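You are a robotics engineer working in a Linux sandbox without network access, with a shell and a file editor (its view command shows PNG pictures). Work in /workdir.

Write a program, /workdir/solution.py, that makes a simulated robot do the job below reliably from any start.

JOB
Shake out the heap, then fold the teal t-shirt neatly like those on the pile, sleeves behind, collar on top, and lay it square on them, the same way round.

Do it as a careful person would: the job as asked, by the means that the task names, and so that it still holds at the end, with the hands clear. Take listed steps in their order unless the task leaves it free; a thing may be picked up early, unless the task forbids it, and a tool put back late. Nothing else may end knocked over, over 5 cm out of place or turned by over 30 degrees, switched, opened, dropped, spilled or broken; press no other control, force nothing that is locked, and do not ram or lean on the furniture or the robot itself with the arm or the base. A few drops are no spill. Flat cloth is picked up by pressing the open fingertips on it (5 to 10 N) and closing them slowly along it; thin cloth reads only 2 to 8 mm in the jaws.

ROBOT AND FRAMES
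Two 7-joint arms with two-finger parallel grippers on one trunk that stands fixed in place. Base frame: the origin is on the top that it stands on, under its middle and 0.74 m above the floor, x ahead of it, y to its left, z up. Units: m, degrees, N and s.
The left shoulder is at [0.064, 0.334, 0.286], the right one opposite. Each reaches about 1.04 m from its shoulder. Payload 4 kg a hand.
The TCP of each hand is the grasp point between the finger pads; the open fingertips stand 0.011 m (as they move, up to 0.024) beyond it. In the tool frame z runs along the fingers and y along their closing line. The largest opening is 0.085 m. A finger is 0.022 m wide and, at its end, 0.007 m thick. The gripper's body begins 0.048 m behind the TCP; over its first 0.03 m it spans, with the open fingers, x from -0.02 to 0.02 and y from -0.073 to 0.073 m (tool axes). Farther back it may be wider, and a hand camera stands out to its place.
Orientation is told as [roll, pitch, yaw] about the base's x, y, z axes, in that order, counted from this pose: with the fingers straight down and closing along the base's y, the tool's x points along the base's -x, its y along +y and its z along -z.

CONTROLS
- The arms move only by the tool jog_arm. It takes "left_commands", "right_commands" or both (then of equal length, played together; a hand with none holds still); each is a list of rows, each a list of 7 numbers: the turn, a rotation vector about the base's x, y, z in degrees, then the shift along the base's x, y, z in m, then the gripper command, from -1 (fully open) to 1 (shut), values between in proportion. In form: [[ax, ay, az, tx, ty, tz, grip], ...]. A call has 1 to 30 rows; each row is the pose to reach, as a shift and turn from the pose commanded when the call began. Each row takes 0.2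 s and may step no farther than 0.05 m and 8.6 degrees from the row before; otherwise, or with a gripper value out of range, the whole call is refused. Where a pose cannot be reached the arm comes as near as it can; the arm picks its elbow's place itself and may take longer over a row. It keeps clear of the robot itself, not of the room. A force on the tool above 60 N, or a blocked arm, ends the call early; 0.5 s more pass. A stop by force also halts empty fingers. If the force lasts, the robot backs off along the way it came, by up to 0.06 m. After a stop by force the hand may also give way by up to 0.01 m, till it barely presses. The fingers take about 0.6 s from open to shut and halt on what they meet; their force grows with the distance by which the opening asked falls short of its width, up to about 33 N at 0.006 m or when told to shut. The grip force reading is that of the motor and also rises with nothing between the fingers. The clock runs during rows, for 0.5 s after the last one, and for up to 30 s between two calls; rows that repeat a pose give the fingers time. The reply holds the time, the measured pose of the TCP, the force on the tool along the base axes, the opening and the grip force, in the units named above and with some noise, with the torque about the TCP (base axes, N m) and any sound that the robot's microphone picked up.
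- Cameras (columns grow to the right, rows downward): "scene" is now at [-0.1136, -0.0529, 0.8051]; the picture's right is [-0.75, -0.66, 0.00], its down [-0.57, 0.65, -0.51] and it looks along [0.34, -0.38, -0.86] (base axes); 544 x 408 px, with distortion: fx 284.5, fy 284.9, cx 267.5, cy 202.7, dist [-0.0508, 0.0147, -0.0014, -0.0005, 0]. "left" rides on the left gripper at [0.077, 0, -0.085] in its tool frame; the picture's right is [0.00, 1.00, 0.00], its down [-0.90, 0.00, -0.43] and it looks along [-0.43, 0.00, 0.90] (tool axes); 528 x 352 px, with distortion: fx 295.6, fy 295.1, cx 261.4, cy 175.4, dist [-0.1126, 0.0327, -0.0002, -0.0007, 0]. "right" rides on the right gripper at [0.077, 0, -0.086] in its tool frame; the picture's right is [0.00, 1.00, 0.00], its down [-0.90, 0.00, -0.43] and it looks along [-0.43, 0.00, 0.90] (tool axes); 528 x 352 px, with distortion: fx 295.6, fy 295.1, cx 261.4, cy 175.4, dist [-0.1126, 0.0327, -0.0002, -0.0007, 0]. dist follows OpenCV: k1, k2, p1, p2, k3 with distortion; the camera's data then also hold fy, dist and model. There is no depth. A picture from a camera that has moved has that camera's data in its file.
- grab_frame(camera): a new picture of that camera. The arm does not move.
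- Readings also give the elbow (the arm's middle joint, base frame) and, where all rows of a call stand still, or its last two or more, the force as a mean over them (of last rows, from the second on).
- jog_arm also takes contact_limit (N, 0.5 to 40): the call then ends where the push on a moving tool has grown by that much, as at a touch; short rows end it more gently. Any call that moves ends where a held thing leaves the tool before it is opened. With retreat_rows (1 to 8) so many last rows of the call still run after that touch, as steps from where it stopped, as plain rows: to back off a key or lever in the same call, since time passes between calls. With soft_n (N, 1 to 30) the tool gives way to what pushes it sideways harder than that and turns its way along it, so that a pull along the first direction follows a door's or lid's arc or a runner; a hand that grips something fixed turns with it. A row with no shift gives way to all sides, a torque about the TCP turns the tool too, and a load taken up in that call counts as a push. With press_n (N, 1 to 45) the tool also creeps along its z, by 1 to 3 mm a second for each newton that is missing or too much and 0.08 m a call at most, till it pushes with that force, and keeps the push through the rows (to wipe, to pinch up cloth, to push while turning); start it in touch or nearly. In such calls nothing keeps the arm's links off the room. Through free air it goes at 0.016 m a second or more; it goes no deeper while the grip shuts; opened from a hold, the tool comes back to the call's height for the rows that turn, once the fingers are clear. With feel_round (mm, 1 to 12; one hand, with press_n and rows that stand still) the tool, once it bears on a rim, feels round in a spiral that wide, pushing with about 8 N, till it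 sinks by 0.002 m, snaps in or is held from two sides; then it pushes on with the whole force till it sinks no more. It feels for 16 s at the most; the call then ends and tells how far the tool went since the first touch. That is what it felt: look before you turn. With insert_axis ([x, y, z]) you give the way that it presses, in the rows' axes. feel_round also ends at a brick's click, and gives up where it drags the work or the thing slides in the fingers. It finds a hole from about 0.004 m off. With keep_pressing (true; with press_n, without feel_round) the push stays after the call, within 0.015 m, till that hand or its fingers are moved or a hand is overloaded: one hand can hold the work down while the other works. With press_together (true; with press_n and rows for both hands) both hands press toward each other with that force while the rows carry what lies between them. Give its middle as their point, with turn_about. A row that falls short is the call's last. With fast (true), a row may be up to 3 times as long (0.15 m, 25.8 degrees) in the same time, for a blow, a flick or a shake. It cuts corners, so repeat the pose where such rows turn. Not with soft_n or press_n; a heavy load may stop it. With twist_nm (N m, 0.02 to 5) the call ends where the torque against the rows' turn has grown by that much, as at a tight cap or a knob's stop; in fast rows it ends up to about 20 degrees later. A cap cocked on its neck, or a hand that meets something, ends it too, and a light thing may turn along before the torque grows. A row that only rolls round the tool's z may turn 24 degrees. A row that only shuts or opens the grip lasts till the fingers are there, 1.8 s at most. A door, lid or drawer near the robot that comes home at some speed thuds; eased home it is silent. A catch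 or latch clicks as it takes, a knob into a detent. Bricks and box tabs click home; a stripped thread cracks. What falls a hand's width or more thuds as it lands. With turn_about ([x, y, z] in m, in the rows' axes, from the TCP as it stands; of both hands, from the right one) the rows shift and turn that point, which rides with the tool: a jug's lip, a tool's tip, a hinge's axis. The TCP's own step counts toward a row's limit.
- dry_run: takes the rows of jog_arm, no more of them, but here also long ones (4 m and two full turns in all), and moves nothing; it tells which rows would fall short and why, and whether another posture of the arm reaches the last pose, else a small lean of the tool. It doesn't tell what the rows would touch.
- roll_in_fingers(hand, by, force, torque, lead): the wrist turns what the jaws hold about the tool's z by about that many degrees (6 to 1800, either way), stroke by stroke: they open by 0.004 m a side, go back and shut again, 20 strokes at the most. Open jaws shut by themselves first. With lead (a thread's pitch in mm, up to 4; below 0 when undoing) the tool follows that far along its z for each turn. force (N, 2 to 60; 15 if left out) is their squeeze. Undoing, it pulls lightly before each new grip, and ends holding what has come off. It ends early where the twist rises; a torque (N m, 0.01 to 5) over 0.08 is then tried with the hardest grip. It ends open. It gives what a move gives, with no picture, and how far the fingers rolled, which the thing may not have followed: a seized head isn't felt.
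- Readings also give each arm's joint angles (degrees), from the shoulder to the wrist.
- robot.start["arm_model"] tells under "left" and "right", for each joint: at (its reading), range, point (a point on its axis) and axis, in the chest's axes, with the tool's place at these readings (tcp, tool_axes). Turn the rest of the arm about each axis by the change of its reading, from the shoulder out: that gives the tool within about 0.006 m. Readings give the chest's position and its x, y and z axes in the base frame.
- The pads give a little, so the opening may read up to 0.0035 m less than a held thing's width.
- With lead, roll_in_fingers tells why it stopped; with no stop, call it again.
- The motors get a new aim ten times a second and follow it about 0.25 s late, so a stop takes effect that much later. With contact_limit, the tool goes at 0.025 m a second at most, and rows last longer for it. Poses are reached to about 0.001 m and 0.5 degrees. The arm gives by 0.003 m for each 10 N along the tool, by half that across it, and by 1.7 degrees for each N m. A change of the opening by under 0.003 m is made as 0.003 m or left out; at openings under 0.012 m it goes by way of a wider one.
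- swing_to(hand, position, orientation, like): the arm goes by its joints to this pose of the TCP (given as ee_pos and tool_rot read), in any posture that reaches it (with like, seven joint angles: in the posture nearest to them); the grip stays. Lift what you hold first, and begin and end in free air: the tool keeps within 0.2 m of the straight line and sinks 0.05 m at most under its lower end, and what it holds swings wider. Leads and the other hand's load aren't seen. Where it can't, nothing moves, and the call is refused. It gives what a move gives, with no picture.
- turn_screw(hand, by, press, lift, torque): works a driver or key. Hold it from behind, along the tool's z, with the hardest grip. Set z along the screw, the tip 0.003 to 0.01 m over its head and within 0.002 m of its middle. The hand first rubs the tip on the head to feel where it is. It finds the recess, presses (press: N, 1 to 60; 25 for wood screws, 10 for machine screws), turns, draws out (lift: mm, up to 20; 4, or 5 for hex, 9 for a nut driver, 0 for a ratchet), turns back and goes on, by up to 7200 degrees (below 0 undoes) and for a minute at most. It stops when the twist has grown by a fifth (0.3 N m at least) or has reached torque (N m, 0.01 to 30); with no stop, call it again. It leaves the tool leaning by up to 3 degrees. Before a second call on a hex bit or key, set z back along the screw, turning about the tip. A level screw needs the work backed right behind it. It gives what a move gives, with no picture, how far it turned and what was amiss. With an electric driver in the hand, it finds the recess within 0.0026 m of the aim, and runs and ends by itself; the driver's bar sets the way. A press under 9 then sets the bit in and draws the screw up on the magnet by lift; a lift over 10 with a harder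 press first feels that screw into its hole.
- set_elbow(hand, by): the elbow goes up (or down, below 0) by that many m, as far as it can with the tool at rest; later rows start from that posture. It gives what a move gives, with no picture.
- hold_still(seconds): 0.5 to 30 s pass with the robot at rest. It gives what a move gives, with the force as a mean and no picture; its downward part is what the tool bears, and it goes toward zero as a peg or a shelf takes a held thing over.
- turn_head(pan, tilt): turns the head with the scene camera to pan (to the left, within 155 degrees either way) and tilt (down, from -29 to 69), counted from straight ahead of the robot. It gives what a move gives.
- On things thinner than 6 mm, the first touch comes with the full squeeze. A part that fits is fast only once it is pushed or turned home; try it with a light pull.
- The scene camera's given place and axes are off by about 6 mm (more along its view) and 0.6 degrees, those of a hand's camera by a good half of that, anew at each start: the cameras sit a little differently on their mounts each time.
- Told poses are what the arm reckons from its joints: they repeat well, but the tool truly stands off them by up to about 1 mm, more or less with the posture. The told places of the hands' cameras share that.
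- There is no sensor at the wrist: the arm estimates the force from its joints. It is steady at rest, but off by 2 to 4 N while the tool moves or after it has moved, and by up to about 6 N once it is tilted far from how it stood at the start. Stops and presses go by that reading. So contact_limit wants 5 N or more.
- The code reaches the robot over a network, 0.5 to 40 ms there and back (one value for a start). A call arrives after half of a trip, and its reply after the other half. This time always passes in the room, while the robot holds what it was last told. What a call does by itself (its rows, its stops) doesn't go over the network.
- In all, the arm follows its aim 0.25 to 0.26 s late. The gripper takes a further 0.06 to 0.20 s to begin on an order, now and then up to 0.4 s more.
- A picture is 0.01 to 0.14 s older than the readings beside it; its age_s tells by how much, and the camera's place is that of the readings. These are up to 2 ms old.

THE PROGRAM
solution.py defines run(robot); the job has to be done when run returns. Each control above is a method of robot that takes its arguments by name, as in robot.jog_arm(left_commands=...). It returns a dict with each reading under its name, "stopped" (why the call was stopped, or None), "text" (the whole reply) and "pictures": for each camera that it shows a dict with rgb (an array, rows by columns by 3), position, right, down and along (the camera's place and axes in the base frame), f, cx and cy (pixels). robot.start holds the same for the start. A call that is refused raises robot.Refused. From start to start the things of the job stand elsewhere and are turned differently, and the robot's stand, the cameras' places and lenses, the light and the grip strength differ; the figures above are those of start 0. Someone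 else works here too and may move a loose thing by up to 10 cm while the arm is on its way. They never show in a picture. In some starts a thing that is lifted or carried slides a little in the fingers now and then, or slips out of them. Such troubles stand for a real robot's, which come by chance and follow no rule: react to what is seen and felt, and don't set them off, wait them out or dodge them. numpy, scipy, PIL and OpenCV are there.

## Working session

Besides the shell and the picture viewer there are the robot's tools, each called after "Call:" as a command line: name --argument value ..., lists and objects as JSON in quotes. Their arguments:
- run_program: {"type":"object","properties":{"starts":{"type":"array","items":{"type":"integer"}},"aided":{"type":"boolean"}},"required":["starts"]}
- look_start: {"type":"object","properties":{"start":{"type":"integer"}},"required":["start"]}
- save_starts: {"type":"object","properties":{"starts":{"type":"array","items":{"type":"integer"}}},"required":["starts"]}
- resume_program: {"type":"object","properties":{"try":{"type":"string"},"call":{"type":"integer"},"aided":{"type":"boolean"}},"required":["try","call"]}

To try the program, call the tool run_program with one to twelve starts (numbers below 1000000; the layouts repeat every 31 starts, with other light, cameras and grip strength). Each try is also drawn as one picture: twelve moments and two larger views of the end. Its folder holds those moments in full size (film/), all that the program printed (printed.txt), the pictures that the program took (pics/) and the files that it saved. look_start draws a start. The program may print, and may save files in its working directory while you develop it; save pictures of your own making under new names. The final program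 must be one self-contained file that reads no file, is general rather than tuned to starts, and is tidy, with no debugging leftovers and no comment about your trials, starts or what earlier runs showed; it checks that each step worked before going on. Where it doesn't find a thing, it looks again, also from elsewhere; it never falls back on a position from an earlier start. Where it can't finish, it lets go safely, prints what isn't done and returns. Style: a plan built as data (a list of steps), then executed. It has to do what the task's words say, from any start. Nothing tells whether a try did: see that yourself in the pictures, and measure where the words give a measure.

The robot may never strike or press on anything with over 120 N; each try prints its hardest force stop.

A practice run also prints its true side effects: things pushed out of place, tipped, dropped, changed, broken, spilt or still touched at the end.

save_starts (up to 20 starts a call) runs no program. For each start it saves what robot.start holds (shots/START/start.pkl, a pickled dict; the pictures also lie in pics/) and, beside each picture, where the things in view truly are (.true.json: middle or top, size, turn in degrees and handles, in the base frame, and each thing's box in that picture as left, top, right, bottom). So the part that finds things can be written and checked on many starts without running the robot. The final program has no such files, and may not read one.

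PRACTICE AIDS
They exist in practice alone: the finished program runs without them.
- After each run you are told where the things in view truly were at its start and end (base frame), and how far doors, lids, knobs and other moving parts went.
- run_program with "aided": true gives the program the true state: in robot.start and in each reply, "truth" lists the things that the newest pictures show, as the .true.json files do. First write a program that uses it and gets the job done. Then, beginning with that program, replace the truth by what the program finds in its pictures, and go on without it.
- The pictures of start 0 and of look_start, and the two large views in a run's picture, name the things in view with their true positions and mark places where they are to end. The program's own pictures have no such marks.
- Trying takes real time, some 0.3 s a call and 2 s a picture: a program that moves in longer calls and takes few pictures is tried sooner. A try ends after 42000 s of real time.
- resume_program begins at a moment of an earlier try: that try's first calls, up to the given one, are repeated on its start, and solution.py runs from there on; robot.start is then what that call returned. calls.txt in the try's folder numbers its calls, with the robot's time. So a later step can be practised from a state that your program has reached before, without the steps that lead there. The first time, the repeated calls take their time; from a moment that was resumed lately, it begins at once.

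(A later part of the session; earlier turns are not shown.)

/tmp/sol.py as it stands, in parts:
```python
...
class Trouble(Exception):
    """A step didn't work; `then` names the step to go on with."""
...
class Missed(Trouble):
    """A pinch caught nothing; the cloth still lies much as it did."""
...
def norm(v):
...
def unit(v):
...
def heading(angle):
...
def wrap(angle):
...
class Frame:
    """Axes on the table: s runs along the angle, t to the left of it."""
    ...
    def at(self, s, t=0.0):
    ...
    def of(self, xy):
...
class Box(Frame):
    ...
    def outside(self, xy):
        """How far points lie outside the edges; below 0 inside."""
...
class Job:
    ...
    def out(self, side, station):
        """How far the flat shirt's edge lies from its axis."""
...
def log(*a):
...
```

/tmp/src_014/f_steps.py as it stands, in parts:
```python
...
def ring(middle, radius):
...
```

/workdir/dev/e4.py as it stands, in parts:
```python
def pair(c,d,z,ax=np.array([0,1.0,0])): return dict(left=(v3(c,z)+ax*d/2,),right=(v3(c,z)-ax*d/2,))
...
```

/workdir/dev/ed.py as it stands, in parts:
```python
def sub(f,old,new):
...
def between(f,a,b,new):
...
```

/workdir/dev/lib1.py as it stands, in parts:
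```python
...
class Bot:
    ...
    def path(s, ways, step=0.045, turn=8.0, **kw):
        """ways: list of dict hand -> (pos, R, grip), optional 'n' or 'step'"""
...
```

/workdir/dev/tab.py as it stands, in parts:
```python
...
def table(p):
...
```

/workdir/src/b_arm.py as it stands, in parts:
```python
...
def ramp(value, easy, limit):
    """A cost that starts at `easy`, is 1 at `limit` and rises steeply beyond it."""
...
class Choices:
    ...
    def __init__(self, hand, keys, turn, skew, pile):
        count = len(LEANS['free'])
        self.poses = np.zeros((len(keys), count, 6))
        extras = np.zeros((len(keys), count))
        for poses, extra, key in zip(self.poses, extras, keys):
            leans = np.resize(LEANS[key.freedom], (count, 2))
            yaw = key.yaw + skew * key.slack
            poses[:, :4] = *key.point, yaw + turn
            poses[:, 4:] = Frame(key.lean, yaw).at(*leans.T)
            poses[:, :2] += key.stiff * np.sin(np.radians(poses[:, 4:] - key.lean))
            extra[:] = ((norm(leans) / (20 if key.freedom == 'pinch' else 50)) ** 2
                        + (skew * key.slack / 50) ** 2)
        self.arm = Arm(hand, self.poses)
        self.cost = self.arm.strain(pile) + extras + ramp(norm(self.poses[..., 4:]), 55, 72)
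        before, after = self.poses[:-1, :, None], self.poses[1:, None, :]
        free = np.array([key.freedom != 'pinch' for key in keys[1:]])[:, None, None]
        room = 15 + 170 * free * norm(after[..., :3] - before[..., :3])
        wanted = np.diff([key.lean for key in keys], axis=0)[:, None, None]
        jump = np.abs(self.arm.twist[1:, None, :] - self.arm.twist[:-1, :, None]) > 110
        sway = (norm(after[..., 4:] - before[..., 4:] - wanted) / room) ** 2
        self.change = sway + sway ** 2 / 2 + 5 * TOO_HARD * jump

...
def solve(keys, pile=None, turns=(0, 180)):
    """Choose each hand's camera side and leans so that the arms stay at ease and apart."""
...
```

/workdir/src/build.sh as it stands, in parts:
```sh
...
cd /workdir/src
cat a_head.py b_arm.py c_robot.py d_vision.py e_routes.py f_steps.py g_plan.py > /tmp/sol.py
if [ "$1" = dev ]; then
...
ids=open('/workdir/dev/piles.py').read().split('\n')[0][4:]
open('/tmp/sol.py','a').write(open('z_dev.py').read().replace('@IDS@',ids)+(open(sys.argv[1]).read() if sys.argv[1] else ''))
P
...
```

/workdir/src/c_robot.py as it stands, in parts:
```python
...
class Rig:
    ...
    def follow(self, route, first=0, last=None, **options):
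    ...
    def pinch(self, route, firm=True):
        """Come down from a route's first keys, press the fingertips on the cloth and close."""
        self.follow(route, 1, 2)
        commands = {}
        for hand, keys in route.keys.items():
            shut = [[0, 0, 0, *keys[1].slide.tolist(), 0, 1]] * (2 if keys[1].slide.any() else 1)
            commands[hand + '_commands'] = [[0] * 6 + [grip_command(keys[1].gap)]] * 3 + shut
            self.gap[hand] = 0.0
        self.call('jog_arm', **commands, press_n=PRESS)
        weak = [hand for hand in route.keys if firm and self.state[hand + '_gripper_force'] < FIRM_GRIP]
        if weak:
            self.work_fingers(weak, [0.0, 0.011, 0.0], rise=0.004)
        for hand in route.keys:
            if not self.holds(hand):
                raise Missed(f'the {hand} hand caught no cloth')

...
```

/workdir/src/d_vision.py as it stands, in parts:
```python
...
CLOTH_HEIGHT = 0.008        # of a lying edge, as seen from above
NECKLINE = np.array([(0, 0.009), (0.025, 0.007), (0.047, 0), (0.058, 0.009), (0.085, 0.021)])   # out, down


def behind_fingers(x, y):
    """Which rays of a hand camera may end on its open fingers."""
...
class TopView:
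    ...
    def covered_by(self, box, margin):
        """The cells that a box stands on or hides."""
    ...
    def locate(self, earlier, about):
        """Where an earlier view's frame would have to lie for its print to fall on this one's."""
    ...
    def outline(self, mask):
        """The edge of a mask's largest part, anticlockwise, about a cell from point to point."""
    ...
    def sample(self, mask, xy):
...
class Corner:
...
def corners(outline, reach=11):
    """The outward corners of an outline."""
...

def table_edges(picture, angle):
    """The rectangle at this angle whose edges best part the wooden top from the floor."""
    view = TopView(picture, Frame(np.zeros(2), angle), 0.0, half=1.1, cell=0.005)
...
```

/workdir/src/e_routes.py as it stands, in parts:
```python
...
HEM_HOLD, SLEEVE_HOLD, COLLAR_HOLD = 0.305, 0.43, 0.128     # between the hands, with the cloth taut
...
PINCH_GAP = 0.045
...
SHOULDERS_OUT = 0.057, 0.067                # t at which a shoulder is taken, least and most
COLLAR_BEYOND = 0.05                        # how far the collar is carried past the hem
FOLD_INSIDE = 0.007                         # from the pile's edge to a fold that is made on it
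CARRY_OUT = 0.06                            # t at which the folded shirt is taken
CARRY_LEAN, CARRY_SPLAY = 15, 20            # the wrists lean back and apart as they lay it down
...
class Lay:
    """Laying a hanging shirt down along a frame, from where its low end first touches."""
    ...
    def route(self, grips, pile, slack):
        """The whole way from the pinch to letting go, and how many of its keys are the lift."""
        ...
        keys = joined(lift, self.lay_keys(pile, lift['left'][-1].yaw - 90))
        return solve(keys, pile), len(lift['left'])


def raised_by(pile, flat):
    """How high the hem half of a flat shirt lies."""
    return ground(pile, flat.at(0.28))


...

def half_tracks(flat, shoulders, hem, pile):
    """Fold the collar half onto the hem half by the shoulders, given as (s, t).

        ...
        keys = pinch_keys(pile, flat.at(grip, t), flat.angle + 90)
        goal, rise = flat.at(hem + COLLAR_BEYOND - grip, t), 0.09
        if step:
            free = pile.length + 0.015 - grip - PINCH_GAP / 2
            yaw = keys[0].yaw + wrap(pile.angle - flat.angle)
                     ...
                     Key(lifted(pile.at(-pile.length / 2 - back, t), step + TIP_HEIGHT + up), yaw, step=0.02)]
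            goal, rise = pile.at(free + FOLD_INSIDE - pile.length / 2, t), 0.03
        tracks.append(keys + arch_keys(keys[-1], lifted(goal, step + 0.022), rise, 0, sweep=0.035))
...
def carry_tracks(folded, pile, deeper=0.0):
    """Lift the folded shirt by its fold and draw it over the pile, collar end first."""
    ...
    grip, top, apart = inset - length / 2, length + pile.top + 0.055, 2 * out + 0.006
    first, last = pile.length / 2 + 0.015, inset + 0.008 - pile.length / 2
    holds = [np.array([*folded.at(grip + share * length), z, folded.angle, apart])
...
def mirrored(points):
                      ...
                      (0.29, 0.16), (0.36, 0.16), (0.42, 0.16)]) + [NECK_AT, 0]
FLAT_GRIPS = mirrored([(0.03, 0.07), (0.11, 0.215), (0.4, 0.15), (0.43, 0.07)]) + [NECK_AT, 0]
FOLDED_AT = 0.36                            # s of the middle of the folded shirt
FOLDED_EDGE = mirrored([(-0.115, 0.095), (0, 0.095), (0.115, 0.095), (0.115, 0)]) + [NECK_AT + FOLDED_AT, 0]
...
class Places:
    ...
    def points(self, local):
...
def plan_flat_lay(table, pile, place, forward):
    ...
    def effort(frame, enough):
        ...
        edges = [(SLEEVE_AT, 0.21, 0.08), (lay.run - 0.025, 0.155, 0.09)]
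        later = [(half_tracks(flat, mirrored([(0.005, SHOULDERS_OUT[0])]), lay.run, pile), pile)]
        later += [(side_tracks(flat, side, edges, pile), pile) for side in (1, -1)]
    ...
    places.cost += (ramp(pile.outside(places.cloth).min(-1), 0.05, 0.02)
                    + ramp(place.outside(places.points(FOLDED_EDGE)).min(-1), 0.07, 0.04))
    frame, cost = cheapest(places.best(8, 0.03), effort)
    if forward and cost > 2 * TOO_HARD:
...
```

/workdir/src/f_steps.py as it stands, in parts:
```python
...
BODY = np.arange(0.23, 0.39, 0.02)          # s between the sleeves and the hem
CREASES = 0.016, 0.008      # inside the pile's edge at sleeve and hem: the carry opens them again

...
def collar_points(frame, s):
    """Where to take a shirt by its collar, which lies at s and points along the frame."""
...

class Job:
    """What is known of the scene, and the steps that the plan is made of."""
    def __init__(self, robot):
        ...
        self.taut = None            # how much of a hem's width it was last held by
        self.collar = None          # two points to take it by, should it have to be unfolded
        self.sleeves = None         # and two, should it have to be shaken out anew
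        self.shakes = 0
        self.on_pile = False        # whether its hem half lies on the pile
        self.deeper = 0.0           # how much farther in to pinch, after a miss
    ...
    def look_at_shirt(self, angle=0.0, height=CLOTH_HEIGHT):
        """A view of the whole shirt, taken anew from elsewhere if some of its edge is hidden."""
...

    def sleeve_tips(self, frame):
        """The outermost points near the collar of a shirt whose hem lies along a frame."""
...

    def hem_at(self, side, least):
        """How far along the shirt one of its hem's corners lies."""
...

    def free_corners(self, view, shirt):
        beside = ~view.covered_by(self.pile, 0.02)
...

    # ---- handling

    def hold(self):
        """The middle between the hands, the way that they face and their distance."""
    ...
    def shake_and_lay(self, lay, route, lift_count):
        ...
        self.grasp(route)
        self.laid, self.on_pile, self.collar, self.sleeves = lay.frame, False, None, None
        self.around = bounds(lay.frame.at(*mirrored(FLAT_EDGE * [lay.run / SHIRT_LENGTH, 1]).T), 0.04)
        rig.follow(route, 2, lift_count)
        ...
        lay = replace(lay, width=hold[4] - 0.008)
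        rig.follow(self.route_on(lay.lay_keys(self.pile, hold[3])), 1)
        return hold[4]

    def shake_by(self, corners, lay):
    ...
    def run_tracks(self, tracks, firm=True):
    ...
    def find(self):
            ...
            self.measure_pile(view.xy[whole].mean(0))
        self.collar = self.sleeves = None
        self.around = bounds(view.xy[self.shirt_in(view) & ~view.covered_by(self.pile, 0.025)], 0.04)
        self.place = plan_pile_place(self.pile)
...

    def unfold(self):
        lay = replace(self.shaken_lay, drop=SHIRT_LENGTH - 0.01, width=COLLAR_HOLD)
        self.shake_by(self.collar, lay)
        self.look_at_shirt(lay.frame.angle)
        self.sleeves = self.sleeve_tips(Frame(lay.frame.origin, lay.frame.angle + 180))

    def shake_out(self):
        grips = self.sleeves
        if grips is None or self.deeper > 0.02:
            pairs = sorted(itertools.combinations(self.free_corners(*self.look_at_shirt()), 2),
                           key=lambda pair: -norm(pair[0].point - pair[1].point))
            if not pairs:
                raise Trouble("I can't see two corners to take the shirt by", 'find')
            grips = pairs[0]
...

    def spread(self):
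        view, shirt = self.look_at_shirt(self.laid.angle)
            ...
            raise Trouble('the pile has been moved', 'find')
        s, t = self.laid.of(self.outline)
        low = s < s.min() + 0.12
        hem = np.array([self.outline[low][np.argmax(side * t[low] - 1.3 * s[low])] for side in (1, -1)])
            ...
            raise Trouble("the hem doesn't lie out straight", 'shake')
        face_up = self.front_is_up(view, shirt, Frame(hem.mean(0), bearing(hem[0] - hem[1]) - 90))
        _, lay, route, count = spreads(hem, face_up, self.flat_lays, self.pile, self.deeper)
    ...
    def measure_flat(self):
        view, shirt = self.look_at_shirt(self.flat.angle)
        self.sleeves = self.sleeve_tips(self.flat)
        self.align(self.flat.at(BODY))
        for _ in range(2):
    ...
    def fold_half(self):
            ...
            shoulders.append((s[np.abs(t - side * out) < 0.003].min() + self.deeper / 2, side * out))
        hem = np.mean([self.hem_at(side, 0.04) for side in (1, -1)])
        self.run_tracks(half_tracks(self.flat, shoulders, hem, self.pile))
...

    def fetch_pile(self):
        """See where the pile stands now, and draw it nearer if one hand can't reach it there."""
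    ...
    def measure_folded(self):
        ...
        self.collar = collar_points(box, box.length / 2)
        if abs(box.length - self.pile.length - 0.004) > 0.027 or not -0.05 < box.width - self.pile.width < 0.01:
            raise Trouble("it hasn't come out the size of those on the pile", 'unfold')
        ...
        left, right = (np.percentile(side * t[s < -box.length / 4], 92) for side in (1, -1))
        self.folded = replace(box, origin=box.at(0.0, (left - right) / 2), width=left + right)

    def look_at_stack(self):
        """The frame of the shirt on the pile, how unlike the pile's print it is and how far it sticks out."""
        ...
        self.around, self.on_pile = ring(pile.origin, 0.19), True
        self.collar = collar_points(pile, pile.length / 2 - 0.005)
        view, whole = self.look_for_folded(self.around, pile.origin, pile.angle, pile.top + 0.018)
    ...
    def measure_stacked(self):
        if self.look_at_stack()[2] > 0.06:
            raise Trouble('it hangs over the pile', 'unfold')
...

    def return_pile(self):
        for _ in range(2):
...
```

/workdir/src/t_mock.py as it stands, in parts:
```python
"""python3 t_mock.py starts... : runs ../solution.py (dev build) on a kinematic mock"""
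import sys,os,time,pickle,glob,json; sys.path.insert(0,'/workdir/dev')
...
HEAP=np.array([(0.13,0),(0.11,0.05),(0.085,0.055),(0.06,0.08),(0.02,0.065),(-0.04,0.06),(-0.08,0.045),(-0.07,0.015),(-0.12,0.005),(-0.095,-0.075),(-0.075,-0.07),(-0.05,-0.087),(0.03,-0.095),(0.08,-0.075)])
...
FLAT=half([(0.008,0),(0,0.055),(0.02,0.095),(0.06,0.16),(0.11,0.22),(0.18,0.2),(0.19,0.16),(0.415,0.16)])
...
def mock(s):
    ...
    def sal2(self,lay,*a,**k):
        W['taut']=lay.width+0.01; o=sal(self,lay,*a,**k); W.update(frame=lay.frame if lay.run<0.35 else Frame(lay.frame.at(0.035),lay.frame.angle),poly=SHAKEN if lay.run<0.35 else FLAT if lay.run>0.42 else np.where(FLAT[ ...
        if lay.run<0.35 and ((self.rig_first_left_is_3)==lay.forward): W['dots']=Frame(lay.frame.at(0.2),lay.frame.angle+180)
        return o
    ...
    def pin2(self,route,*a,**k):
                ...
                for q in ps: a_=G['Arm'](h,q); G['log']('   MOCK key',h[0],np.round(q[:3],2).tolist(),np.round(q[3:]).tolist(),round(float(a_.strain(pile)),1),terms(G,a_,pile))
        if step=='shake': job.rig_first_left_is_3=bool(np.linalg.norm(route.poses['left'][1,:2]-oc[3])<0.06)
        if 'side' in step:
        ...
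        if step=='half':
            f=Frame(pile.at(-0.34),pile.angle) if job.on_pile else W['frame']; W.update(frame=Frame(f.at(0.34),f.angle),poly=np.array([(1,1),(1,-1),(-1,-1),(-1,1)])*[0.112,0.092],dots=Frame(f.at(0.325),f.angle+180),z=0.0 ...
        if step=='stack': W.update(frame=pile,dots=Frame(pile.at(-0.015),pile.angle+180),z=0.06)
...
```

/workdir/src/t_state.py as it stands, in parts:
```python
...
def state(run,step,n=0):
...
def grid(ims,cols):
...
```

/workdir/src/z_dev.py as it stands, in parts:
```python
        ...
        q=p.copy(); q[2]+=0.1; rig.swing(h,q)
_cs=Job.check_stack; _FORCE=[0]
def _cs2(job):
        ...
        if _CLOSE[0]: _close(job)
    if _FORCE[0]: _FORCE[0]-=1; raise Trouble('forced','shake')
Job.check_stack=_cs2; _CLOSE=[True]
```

```bash
cd /workdir; for d in runs/022_start*; do echo $d $(grep "STEP\|TROUBLE\|taut" $d/log.txt | sed -n '/STEP check/,$p' | sed -E 's/.*STEP (.*) after.*/\1/; s/.*TROUBLE (.{18}).*/[\1]/; s/.*taut ([0-9.]+).*/\1/' | tr '\n' ' '); done; python3 - <<'E'
import glob,sys,os
sys.path.insert(0,'/workdir/dev')
import cv2,numpy as np
rows=[]
for d in sorted(glob.glob('/workdir/runs/022_start*'))[:9]:
    fs=sorted(glob.glob(d+'/v*.png')); k=[i for i,f in enumerate(fs) if 'check' in f]
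    if not k: continue
    ims=[]
    for f in fs[k[0]+1:][:8]:
        im=cv2.resize(cv2.imread(f)[60:-60,60:-60],(210,210)); cv2.putText(im,d[-3:]+os.path.basename(f)[:-4],(2,10),0,0.35,(0,0,255)); ims.append(im)
    rows.append(np.hstack(ims+[np.zeros((210,210,3),np.uint8)]*(8-len(ims))))
cv2.imwrite('/workdir/pics/v.png',np.vstack(rows))
E
```

```text
runs/022_start186 check [something sticks o] shake [the left hand caug] shake 0.173 room spread 0.261 measure [the shirt doesn't ] shake 0.473 room spread 0.296
runs/022_start191 check [something sticks o] shake [the right hand cau] shake 0.134 room spread [the hem doesn't li] shake 0.41 room spread 0.405 measure [the shirt doesn't ] shake 0.459 room spread [the hem doesn't li]
runs/022_start196 check [forced -> shake l ] shake 0.157 room spread 0.173 measure [the shirt doesn't ] shake 0.253 room spread 0.288 measure [the shirt doesn't ] shake 0.419 room spread 0.28 measure
runs/022_start197 check [forced -> shake l ] shake 0.156 room spread [the hem doesn't li] shake 0.475 room spread 0.166 measure [I can't make out t] shake [the left hand caug] shake [the left hand caug]
runs/022_start199 check [something sticks o] shake [the left hand caug] shake 0.154 room spread [the hem doesn't li] shake 0.424 room spread 0.144 measure [the shirt doesn't ] shake 0.529 room spread 0.208
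runs/022_start200 check [forced -> shake l ] shake [the left hand caug] shake 0.166 room spread 0.291 measure
runs/022_start203 check [something sticks o] shake [the left hand caug] shake 0.165 room spread 0.237 measure [the shirt doesn't ] shake 0.483 room spread 0.281 measure [the shirt lies fac]
runs/022_start206 check [something sticks o] shake 0.163 room spread 0.245 measure [the shirt doesn't ] shake 0.376 room spread 0.273 measure
runs/022_start209 check [it lies off the pi] shake 0.138 room spread 0.195 measure [the shirt doesn't ] shake 0.488 room spread 0.294 measure
runs/022_start210 check [something sticks o] shake 0.139 room spread 0.263 measure [the shirt doesn't ] shake 0.5 room spread 0.272 measure
runs/022_start214 check [something sticks o] shake [the right hand cau] shake 0.146 room spread 0.198 measure [the shirt doesn't ] shake 0.366 room spread 0.287
runs/022_start216 check [something sticks o] shake [the right hand cau] shake [the right hand cau] shake [I can't see the sh]
```

View /workdir/pics/v.png

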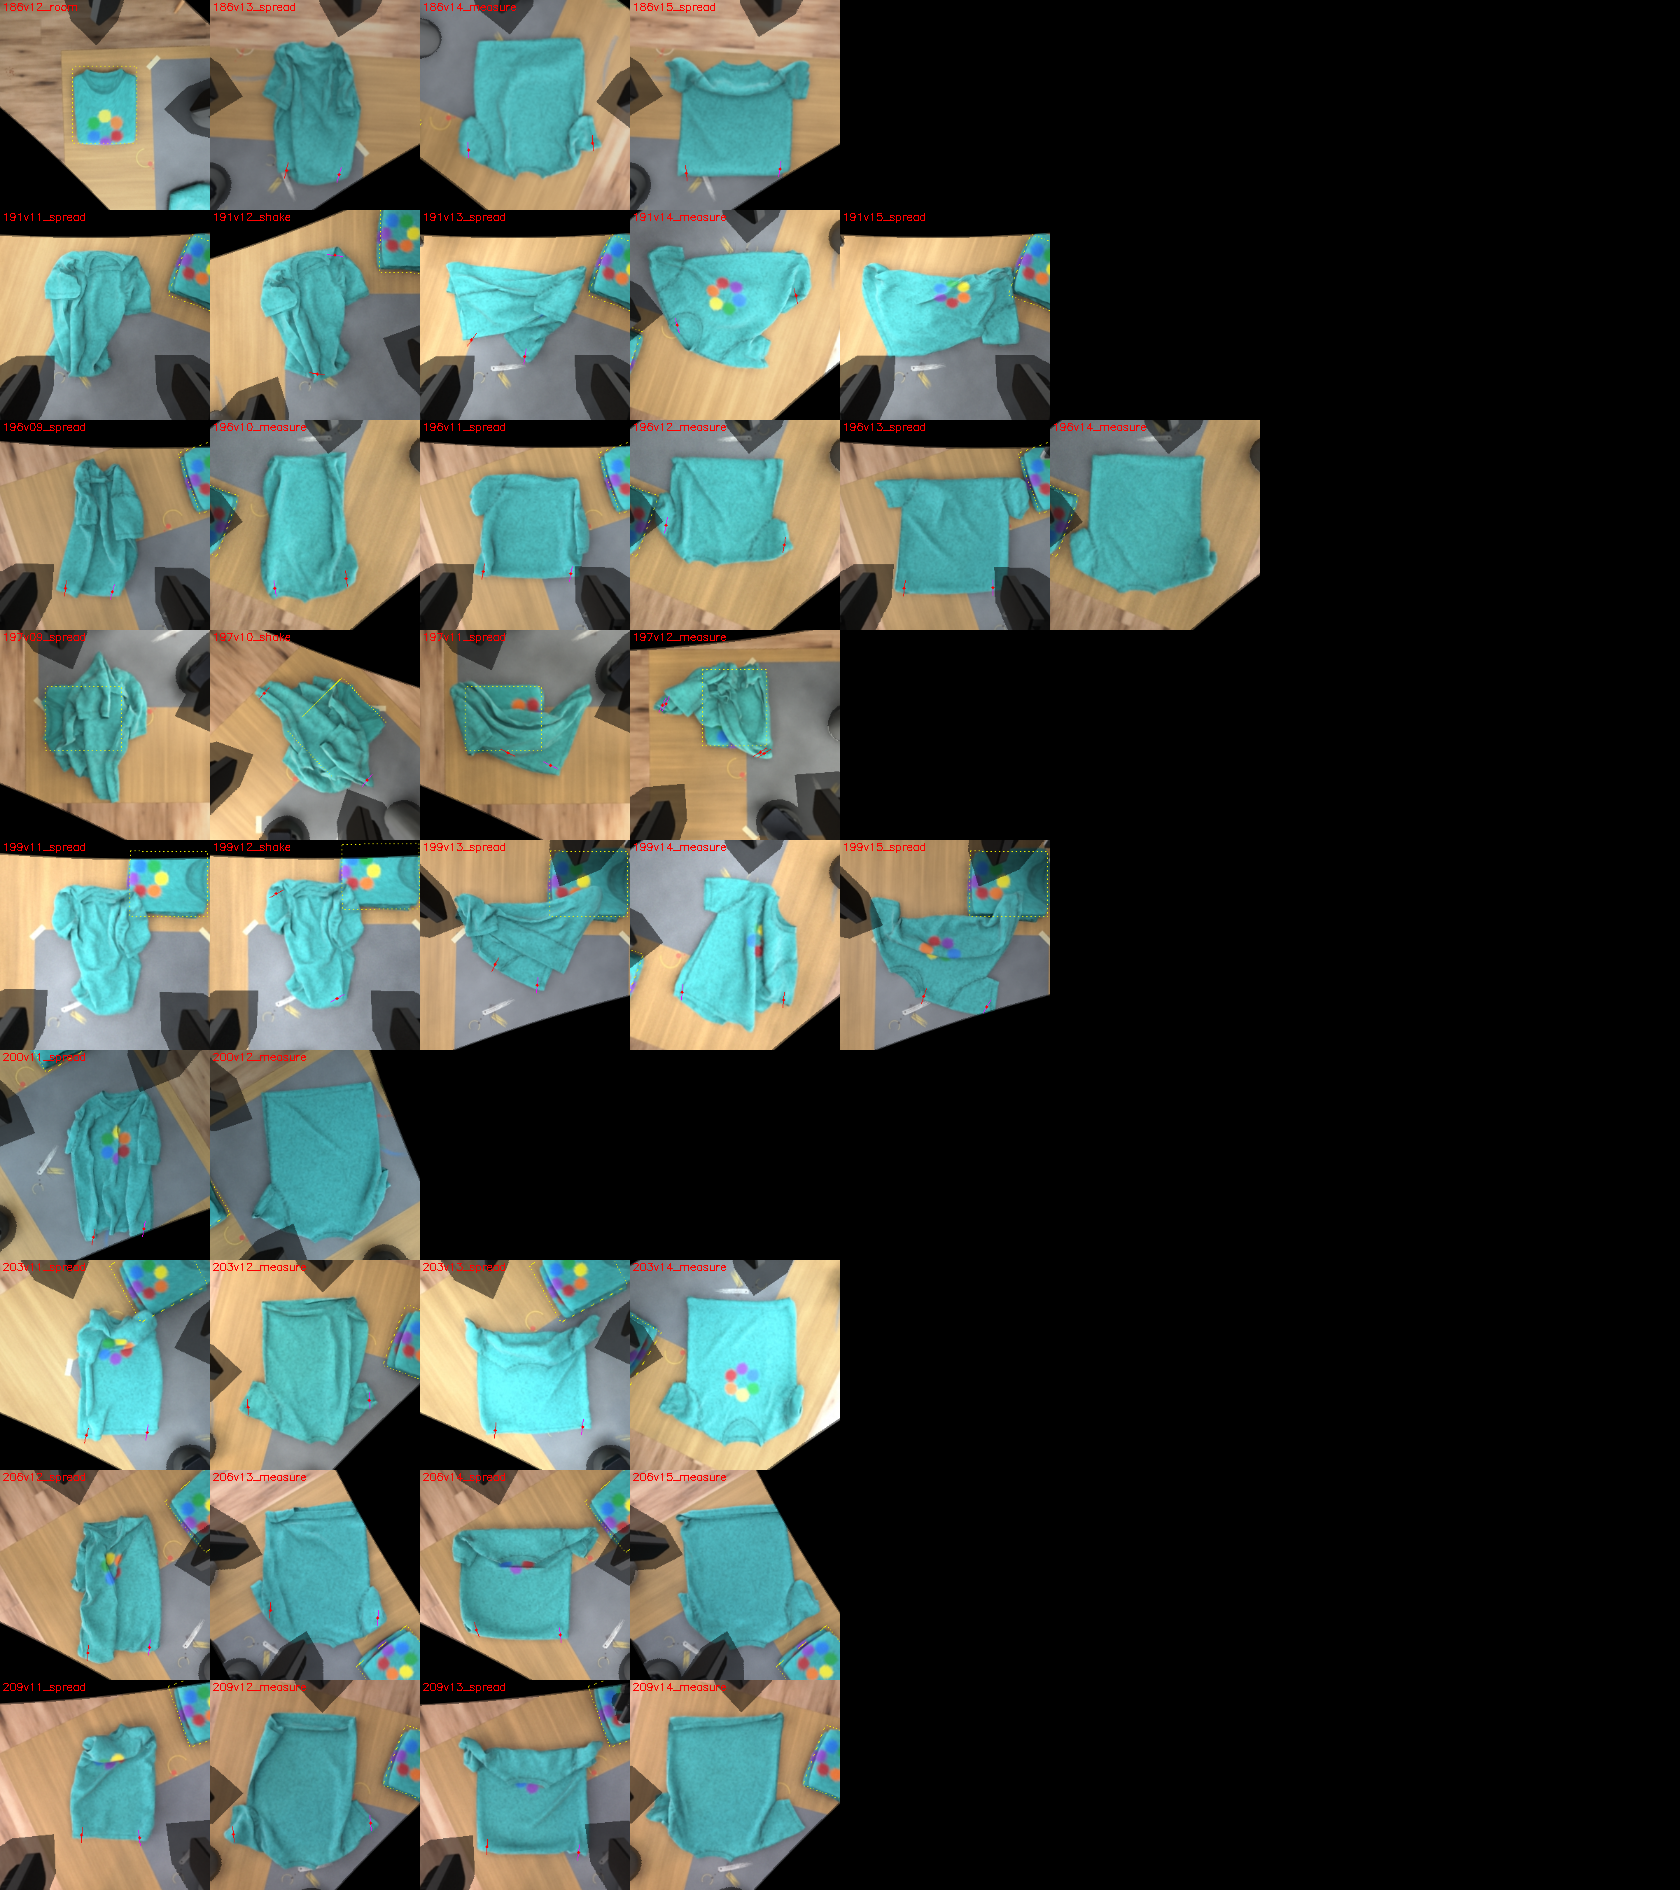

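```bash
cd /workdir/src; cat > /tmp/an.py <<'E'
from t_lib import *
import os
SHAPE=np.array([(0,0.055),(0.02,0.095),(0.06,0.17),(0.11,0.215),(0.17,0.2),(0.19,0.16),(0.43,0.16)])
def fits(xy):
    m=xy.mean(0); A=np.arange(0,360,15); out=[]
    sh=np.array([(a,b) for a in np.arange(-0.045,0.05,0.015) for b in np.arange(-0.045,0.05,0.015)])
    for a in A:
        s,t=Frame(m+sh[:,None],a).of(xy); out.append((np.abs(t)<np.interp(s+0.21,*SHAPE.T,0,0)).mean(-1).max())
    return A,np.array(out)
ims=[]
for f in sorted(glob.glob('/workdir/runs/02[27]*/v*measure.png')):
    im=cv2.imread(f); g=np.log(im[::-1,::-1].astype(float)+6); m=ndimage.binary_fill_holes(ndimage.binary_closing(ndimage.binary_opening((g[...,1]-g[...,2]>0.3)&(np.abs(g[...,1]-g[...,0])<0.4),iterations=2),iterations=3))
    l,_=ndimage.label(m); m=l==np.bincount(l[m]).argmax(); xy=np.argwhere(m[::4,::4])*0.008
    A,o=fits(xy); r=(A[o.argmax()],round(o.max(),3),round(o[np.abs(wrap(A))<20].max(),3),round(o[np.abs(wrap(A-180))<20].max(),3),round(m.sum()*4e-6,3))
    if '022' in f and int(os.path.basename(f)[1:3])>9 or abs(wrap(r[0]))>20 or '027' in f and len(ims)<22:
        c=cv2.resize(im[50:-50,50:-50],(240,240)); cv2.putText(c,f[-19:-12]+' %d %.3f %.3f %.3f %.3f'%r,(2,10),0,0.33,(0,0,255)); d=heading(r[0]); cv2.arrowedLine(c,(120,120),(int(120-60*d[1]),int(120-60*d[0])),(0,0,255),2); ims.append(c)
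from t_state import grid
grid(ims,6)
E
PYTHONPATH=.:$PYTHONPATH python3 /tmp/an.py
```

```text
(no output)
```

View /workdir/pics/v.png

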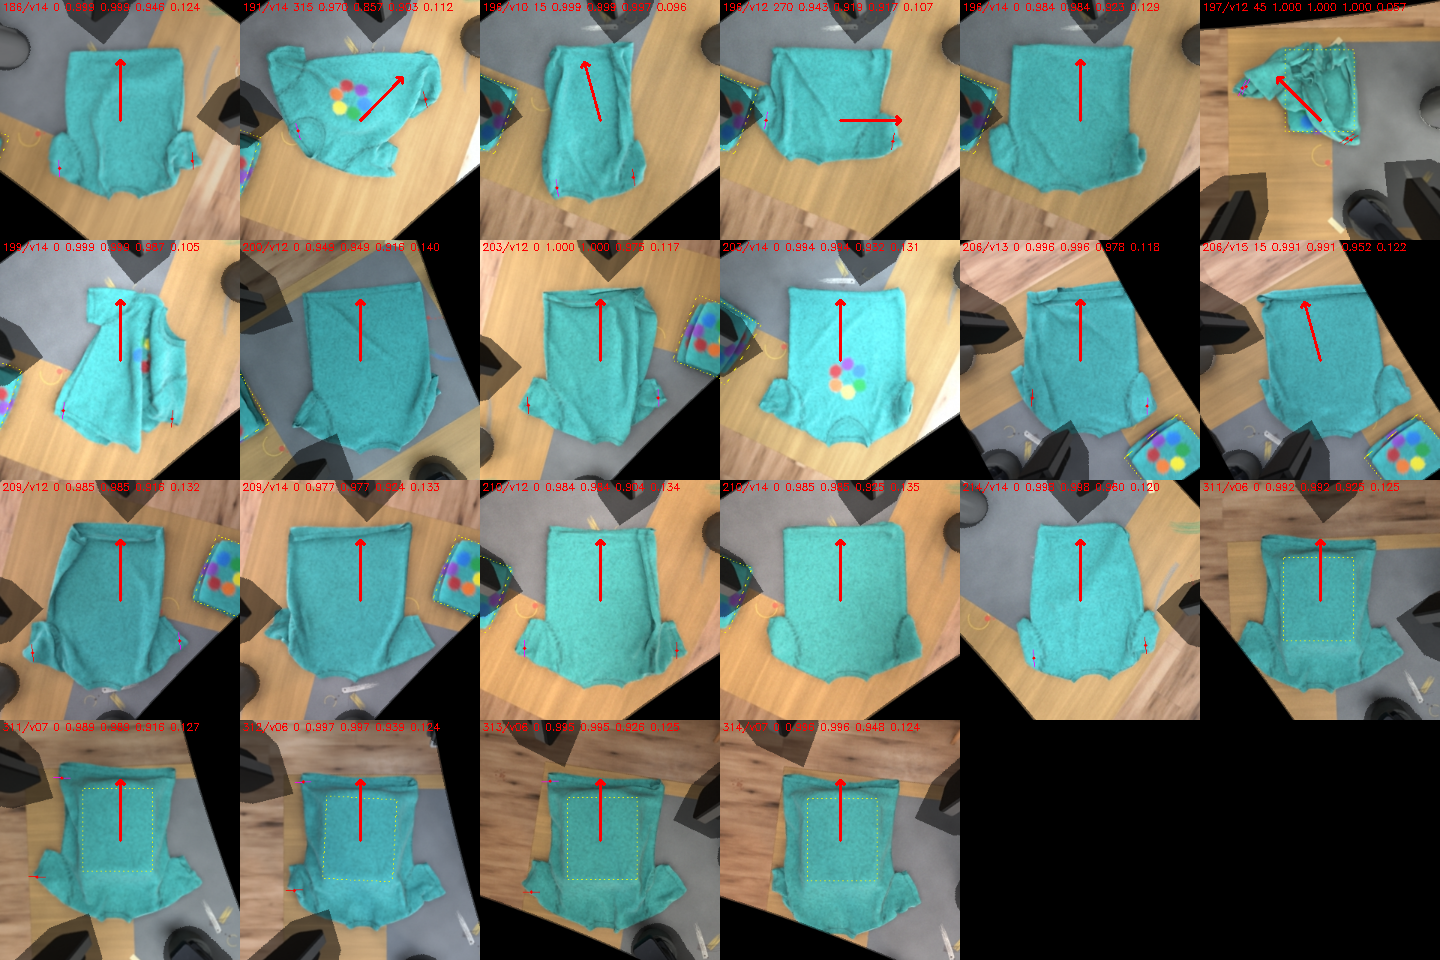

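```bash
cd /workdir/src; cat > /tmp/p.py <<'E'
from ed import *
# arm: no hooking lean while sweeping
sub('b_arm.py',"""        for poses, extra, key in zip(self.poses, extras, keys):""","""        moves = unit(np.diff([key.point[:2] for key in keys[:1] + keys], axis=0))
        for poses, extra, key, move in zip(self.poses, extras, keys, moves):""")
sub('b_arm.py',"""                        + (skew * key.slack / 50) ** 2)
""","""                        + (skew * key.slack / 50) ** 2)
            if key.gap and key.freedom == 'free':       # fingers that point ahead would hook the cloth
                extra += 2 * ramp(-poses[:, 4:] @ move, 5, 28)
""")
# routes
sub('e_routes.py',"COLLAR_BEYOND = 0.05                        # how far the collar is carried past the hem\n",
 "LONGER = 0.014                              # the folded shirt, collar and all, than the pile looks\nFOLD_TAKES = 0.025                          # of the length of its upper half\n")
sub('e_routes.py',"FOLD_INSIDE = 0.007                         # from the pile's edge to a fold that is made on it\n","")
sub('e_routes.py',"def half_tracks(flat, shoulders, hem, pile):","def half_tracks(flat, shoulders, pile):")
sub('e_routes.py',"flat.at(hem + COLLAR_BEYOND - grip, t), 0.09","flat.at(2 * (pile.length + LONGER + FOLD_TAKES) - grip, t), 0.09")
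sub('e_routes.py',"free = pile.length + 0.015 - grip - PINCH_GAP / 2","free = pile.length + LONGER - grip - 0.004")
sub('e_routes.py',"pile.at(free + FOLD_INSIDE - pile.length / 2, t)","pile.at(free + 0.002 - pile.length / 2, t)")
sub('e_routes.py',"first, last = pile.length / 2 + 0.015, inset + 0.008 - pile.length / 2","first, last = length / 2 + 0.015, inset + 0.009 - length / 2")
sub('e_routes.py',"mirrored([(0.005, SHOULDERS_OUT[0])]), lay.run, pile)","mirrored([(0.005, SHOULDERS_OUT[0])]), pile)")
sub('e_routes.py',"(0.4, 0.15), (0.43, 0.07)])","(0.4, 0.15), (0.48, 0.07)])")
sub('e_routes.py',"FOLDED_AT = 0.36  ","FOLDED_AT = 0.38  ")
sub('e_routes.py',"""                    + ramp(place.outside(places.points(FOLDED_EDGE)).min(-1), 0.07, 0.04))""",
"""                    + ramp(place.outside(places.points(FOLDED_EDGE)).min(-1), 0.07, 0.04)
                    + ramp(table.outside(places.points(FOLDED_EDGE)).max(-1), -0.03, 0.01))""")
sub('e_routes.py',"""        return solve(keys, pile), len(lift['left'])
""","""        return solve(keys, pile), len(lift['left'])

    def from_collar(self):
        \"\"\"The lay that puts the shirt in the same place, held by its collar instead of its hem.\"\"\"
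        frame = Frame(self.frame.at(self.run), self.frame.angle + 180)
        return Lay(frame, not self.forward, self.drop - 0.01, self.run - 0.03, COLLAR_HOLD, np.inf, self.low)
""")
# vision
sub('d_vision.py',"def table_edges(","""def hem_way(points, assumed):
    \"\"\"The way from collar to hem: as assumed, unless a shirt's shape fits far better otherwise.\"\"\"
    shifts = np.array(list(itertools.product(np.arange(-3, 4) * 0.015, repeat=2)))

    def covered(turn):
        s, t = Frame(points.mean(0) + shifts[:, None], assumed + turn).of(points)
        return (np.abs(t) < np.interp(s, *SHIRT_SHAPE.T, 0, 0)).mean(-1).max() + 0.04 * (abs(turn) < 20)
    return assumed + max(np.arange(-180, 180, 15), key=covered)


def table_edges(""")
sub('d_vision.py',"   # out, down\n","""   # out, down
SHIRT_SHAPE = np.array([(-0.21, 0.055), (-0.19, 0.095), (-0.15, 0.17), (-0.1, 0.215), (-0.04, 0.2),
                        (-0.02, 0.16), (0.22, 0.16)])       # from its middle to the hem, and out
""")
sub('c_robot.py',"""        self.follow(route, 1, 2)
        commands = {}
""","""        try:
            self.follow(route, 1, 2)
        except Trouble as trouble:
            raise Missed(str(trouble)) from trouble
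        commands = {}
""")
# steps
sub('f_steps.py',"CREASES = 0.016, 0.008      #","CREASES = 0.02, 0.005       #")
sub('f_steps.py',"        self.sleeves = None         # and two, should it have to be shaken out anew\n        self.shakes = 0\n","        self.stackings = 0          # how often it was laid on the pile since it was folded\n        self.refolds = 0\n")
sub('f_steps.py',"""class Job:""","""def towards_print(box, print_frame):
    \"\"\"A folded shirt's box, moved and turned partway to where its print shows its middle to be.\"\"\"
    aside = np.clip(0.7 * box.of(print_frame.at(-box.length / 4))[1], -0.02, 0.02)
    turn = np.clip(wrap(print_frame.angle - box.angle) / 2, -6, 6)
    return replace(box, origin=box.at(0.0, aside), angle=box.angle + turn)


class Job:""")
between('f_steps.py',"    def sleeve_tips(","    def hem_at(","""    def sleeve_tips(self):
        \"\"\"The outermost points near the collar of the shirt as it was laid.\"\"\"
        s, t = self.laid.of(self.outline)
        return [Corner(self.outline[np.argmax(side * t + 0.5 * s - (s < s.max() - 0.2))],
                       heading(self.laid.angle - 110 * side)) for side in (1, -1)]

    def hem_corners(self):
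        \"\"\"The left and the right corner of the hem, as seen from outside the shirt.\"\"\"
        s, t = self.laid.of(self.outline)
        for weight in (1.3, 0.6, 0.2):      # of being low against being far out
            hem = np.array([self.outline[np.argmax(side * t - weight * s - (s > s.min() + 0.12))]
                            for side in (1, -1)])
            if 0.17 < norm(hem[0] - hem[1]) < 0.5:
                return hem
        raise Trouble("the hem doesn't lie out straight", 'shake')

""")
between('f_steps.py',"    def free_corners(","    # ---- handling","""    def farthest_corners(self, view, shirt):
        \"\"\"The two corners of a heap that lie farthest apart.\"\"\"
        off_pile = ~view.covered_by(self.pile, 0.02)
        free = [corner for corner in corners(view.outline(shirt)) if view.sample(off_pile, corner.point)]
        if len(free) < 2:
            raise Trouble("I can't see two corners to take the shirt by", 'find')
        return max(itertools.combinations(free, 2), key=lambda pair: norm(pair[0].point - pair[1].point))

""")
sub('f_steps.py',"        self.laid, self.on_pile, self.collar, self.sleeves = lay.frame, False, None, None\n","        self.laid, self.collar, self.on_pile = None, None, False\n")
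sub('f_steps.py',"""hold[3])), 1)
        return hold[4]""","""hold[3])), 1)
        self.laid = lay.frame
        return hold[4]""")
sub('f_steps.py',"        self.collar = self.sleeves = None\n","        self.collar = None\n")
between('f_steps.py',"    def unfold(self):","    def spread(self):","""    def unfold(self):
        \"\"\"Lift the shirt by its collar and lay it back where it was folded.\"\"\"
        self.shake_by(self.collar, min(self.flat_lays.values(), key=lambda lay: lay.cost).from_collar())
        self.refolds += 1

    def shake_out(self):
        view, shirt = self.look_at_shirt()
        if self.laid:
            self.shake_by(self.sleeve_tips(), replace(self.shaken_lay, drop=0.39))
        else:
            self.shake_by(self.farthest_corners(view, shirt), self.shaken_lay)

""")
between('f_steps.py',"        s, t = self.laid.of(self.outline)\n        low =","        face_up = self.front","        hem = self.hem_corners()\n")
sub('f_steps.py',"        self.sleeves = self.sleeve_tips(self.flat)\n","""        way = hem_way(view.xy[::4, ::4][(shirt & (self.on_pile | ~view.covered_by(self.pile, 0.012)))[::4, ::4]],
                      self.flat.angle)
        if abs(way - self.flat.angle) > 20:
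            self.laid = Frame(self.laid.origin, way + 180)
            raise Trouble("it wasn't held by its hem", 'shake')
""")
between('f_steps.py',"        hem = np.mean([self.hem_at(side, 0.04)","    def fetch_pile","""        self.run_tracks(half_tracks(self.flat, shoulders, self.pile))
        middle = self.pile if self.on_pile else Frame(self.flat.at(FOLDED_AT), self.flat.angle)
        self.around, self.stackings = ring(middle.origin, 0.18), 0
        self.collar = collar_points(middle, self.pile.length / 2)

""")
sub('f_steps.py',"abs(box.length - self.pile.length - 0.004) > 0.027","abs(box.length - self.pile.length - LONGER) > 0.024")
sub('f_steps.py',"        self.folded = replace(box, origin=box.at(0.0, (left - right) / 2), width=left + right)\n",
"""        box = replace(box, origin=box.at(0.0, (left - right) / 2), width=left + right)
        self.folded = towards_print(box, view.locate(self.pile_view, box)[0])
""")
sub('f_steps.py',"collar_points(pile, pile.length / 2 - 0.005)","collar_points(pile, pile.length / 2)")
between('f_steps.py',"        if self.look_at_stack()[2] > 0.06:","    def return_pile","""        top, _, overhang = self.look_at_stack()
        if overhang > 0.06:
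            raise Trouble('it hangs over the pile', 'unfold')
        box = replace(self.pile, origin=self.pile.at(LONGER / 2), length=self.pile.length + LONGER)
        self.folded = towards_print(box, top)

    def stack(self):
        self.run_tracks(carry_tracks(self.folded, self.pile, self.deeper), firm=False)
        self.stackings += 1

    def check_stack(self):
        \"\"\"A shirt that lies badly is laid down once more, and then folded anew.\"\"\"
        top, misfit, overhang = self.look_at_stack()
        along, aside = self.pile.of(top.at(np.array([0.0, self.pile.length / 2])))
        faults = {'something sticks out': overhang / 0.021,
                  "it lies off the pile's edges": max(abs(along[0]) / 0.02, abs(aside[0]) / 0.023),
                  "its collar isn't in the middle": abs(aside[1]) / 0.028,
                  'it lies askew': abs(wrap(top.angle - self.pile.angle)) / 8.5,
                  "it isn't smooth": misfit / 0.28}
        worst = max(faults, key=faults.get)
        if faults[worst] > 1 + 0.08 * self.refolds:
            raise Trouble(worst, 'top' if self.stackings < 2 else 'unfold')

""")
sub('z_dev.py',"raise Trouble('forced','shake')","raise Trouble('forced',_FORCE[1])")
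sub('z_dev.py',"_FORCE=[0]","_FORCE=[0,'unfold']")
sub('t_mock.py',"f=Frame(pile.at(-0.34),pile.angle) if job.on_pile else W['frame']; W.update(frame=Frame(f.at(0.34),f.angle),poly=np.array([(1,1),(1,-1),(-1,-1),(-1,1)])*[0.112,0.092],dots=Frame(f.at(0.325),f.angle+180)","f=Frame(pile.at(-0.38),pile.angle) if job.on_pile else W['frame']; W.update(frame=Frame(f.at(0.38),f.angle),poly=np.array([(1,1),(1,-1),(-1,-1),(-1,1)])*[0.117,0.088],dots=Frame(f.at(0.365),f.angle+180)")
sub('t_mock.py',"        if lay.run<0.35 and ((","        if lay.width<0.2: W.update(frame=Frame(lay.frame.at(lay.run+0.01),lay.frame.angle+180),poly=FLAT*[1,0.72])\n        if lay.run<0.35 and ((")
sub('t_mock.py',"        if step=='shake': job.rig_first_left_is_3=bool(np.linalg.norm(route.poses['left'][1,:2]-oc[3])<0.06)","        if step=='shake': job.rig_first_left_is_3=bool(np.linalg.norm(route.poses['left'][1,:2]-oc[3])<0.06) if W['poly'] is HEAP else bool(W['frame'].of(route.poses['left'][1,:2])[1]>0)")
E
PYTHONPATH=../dev:$PYTHONPATH python3 /tmp/p.py
cat > /tmp/an.py <<'E'
from t_state import *
for d in sorted(glob.glob('/workdir/runs/02[457]_*')):
    job=state(d.split('/')[-1],'stack')
    if job and not job.on_pile: print(d[-3:],np.round(job.flat.of(job.folded.origin),3),round(job.folded.length,3),round(job.pile.length,3),re.findall(r'outline s \S+ (\S+)',open(d+'/log.txt').read())[-1])
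E
PYTHONPATH=.:$PYTHONPATH python3 /tmp/an.py
echo "_FORCE[0]=1" > v15.py; ./build.sh dev v15.py; (OMP_NUM_THREADS=1 OPENBLAS_NUM_THREADS=1 python3 t_mock.py > /tmp/mock.out 2>&1 &) ; sleep 540
```

```text
253 [0.367 0.002] 0.221 0.216 0.442
256 [ 0.364 -0.009] 0.214 0.218 0.438
258 [ 0.365 -0.001] 0.207 0.219 0.442
261 [ 0.358 -0.002] 0.222 0.218 0.439
262 [ 0.373 -0.005] 0.216 0.224 0.455
267 [0.365 0.001] 0.215 0.218 0.436
268 [ 0.349 -0.001] 0.212 0.218 0.432
270 [ 0.363 -0.002] 0.208 0.221 0.436
277 [ 0.368 -0.001] 0.221 0.218 0.434
286 [ 0.389 -0.004] 0.222 0.221 0.439
322 [ 0.385 -0.002] 0.225 0.22 0.442
1944 ../solution.py
```

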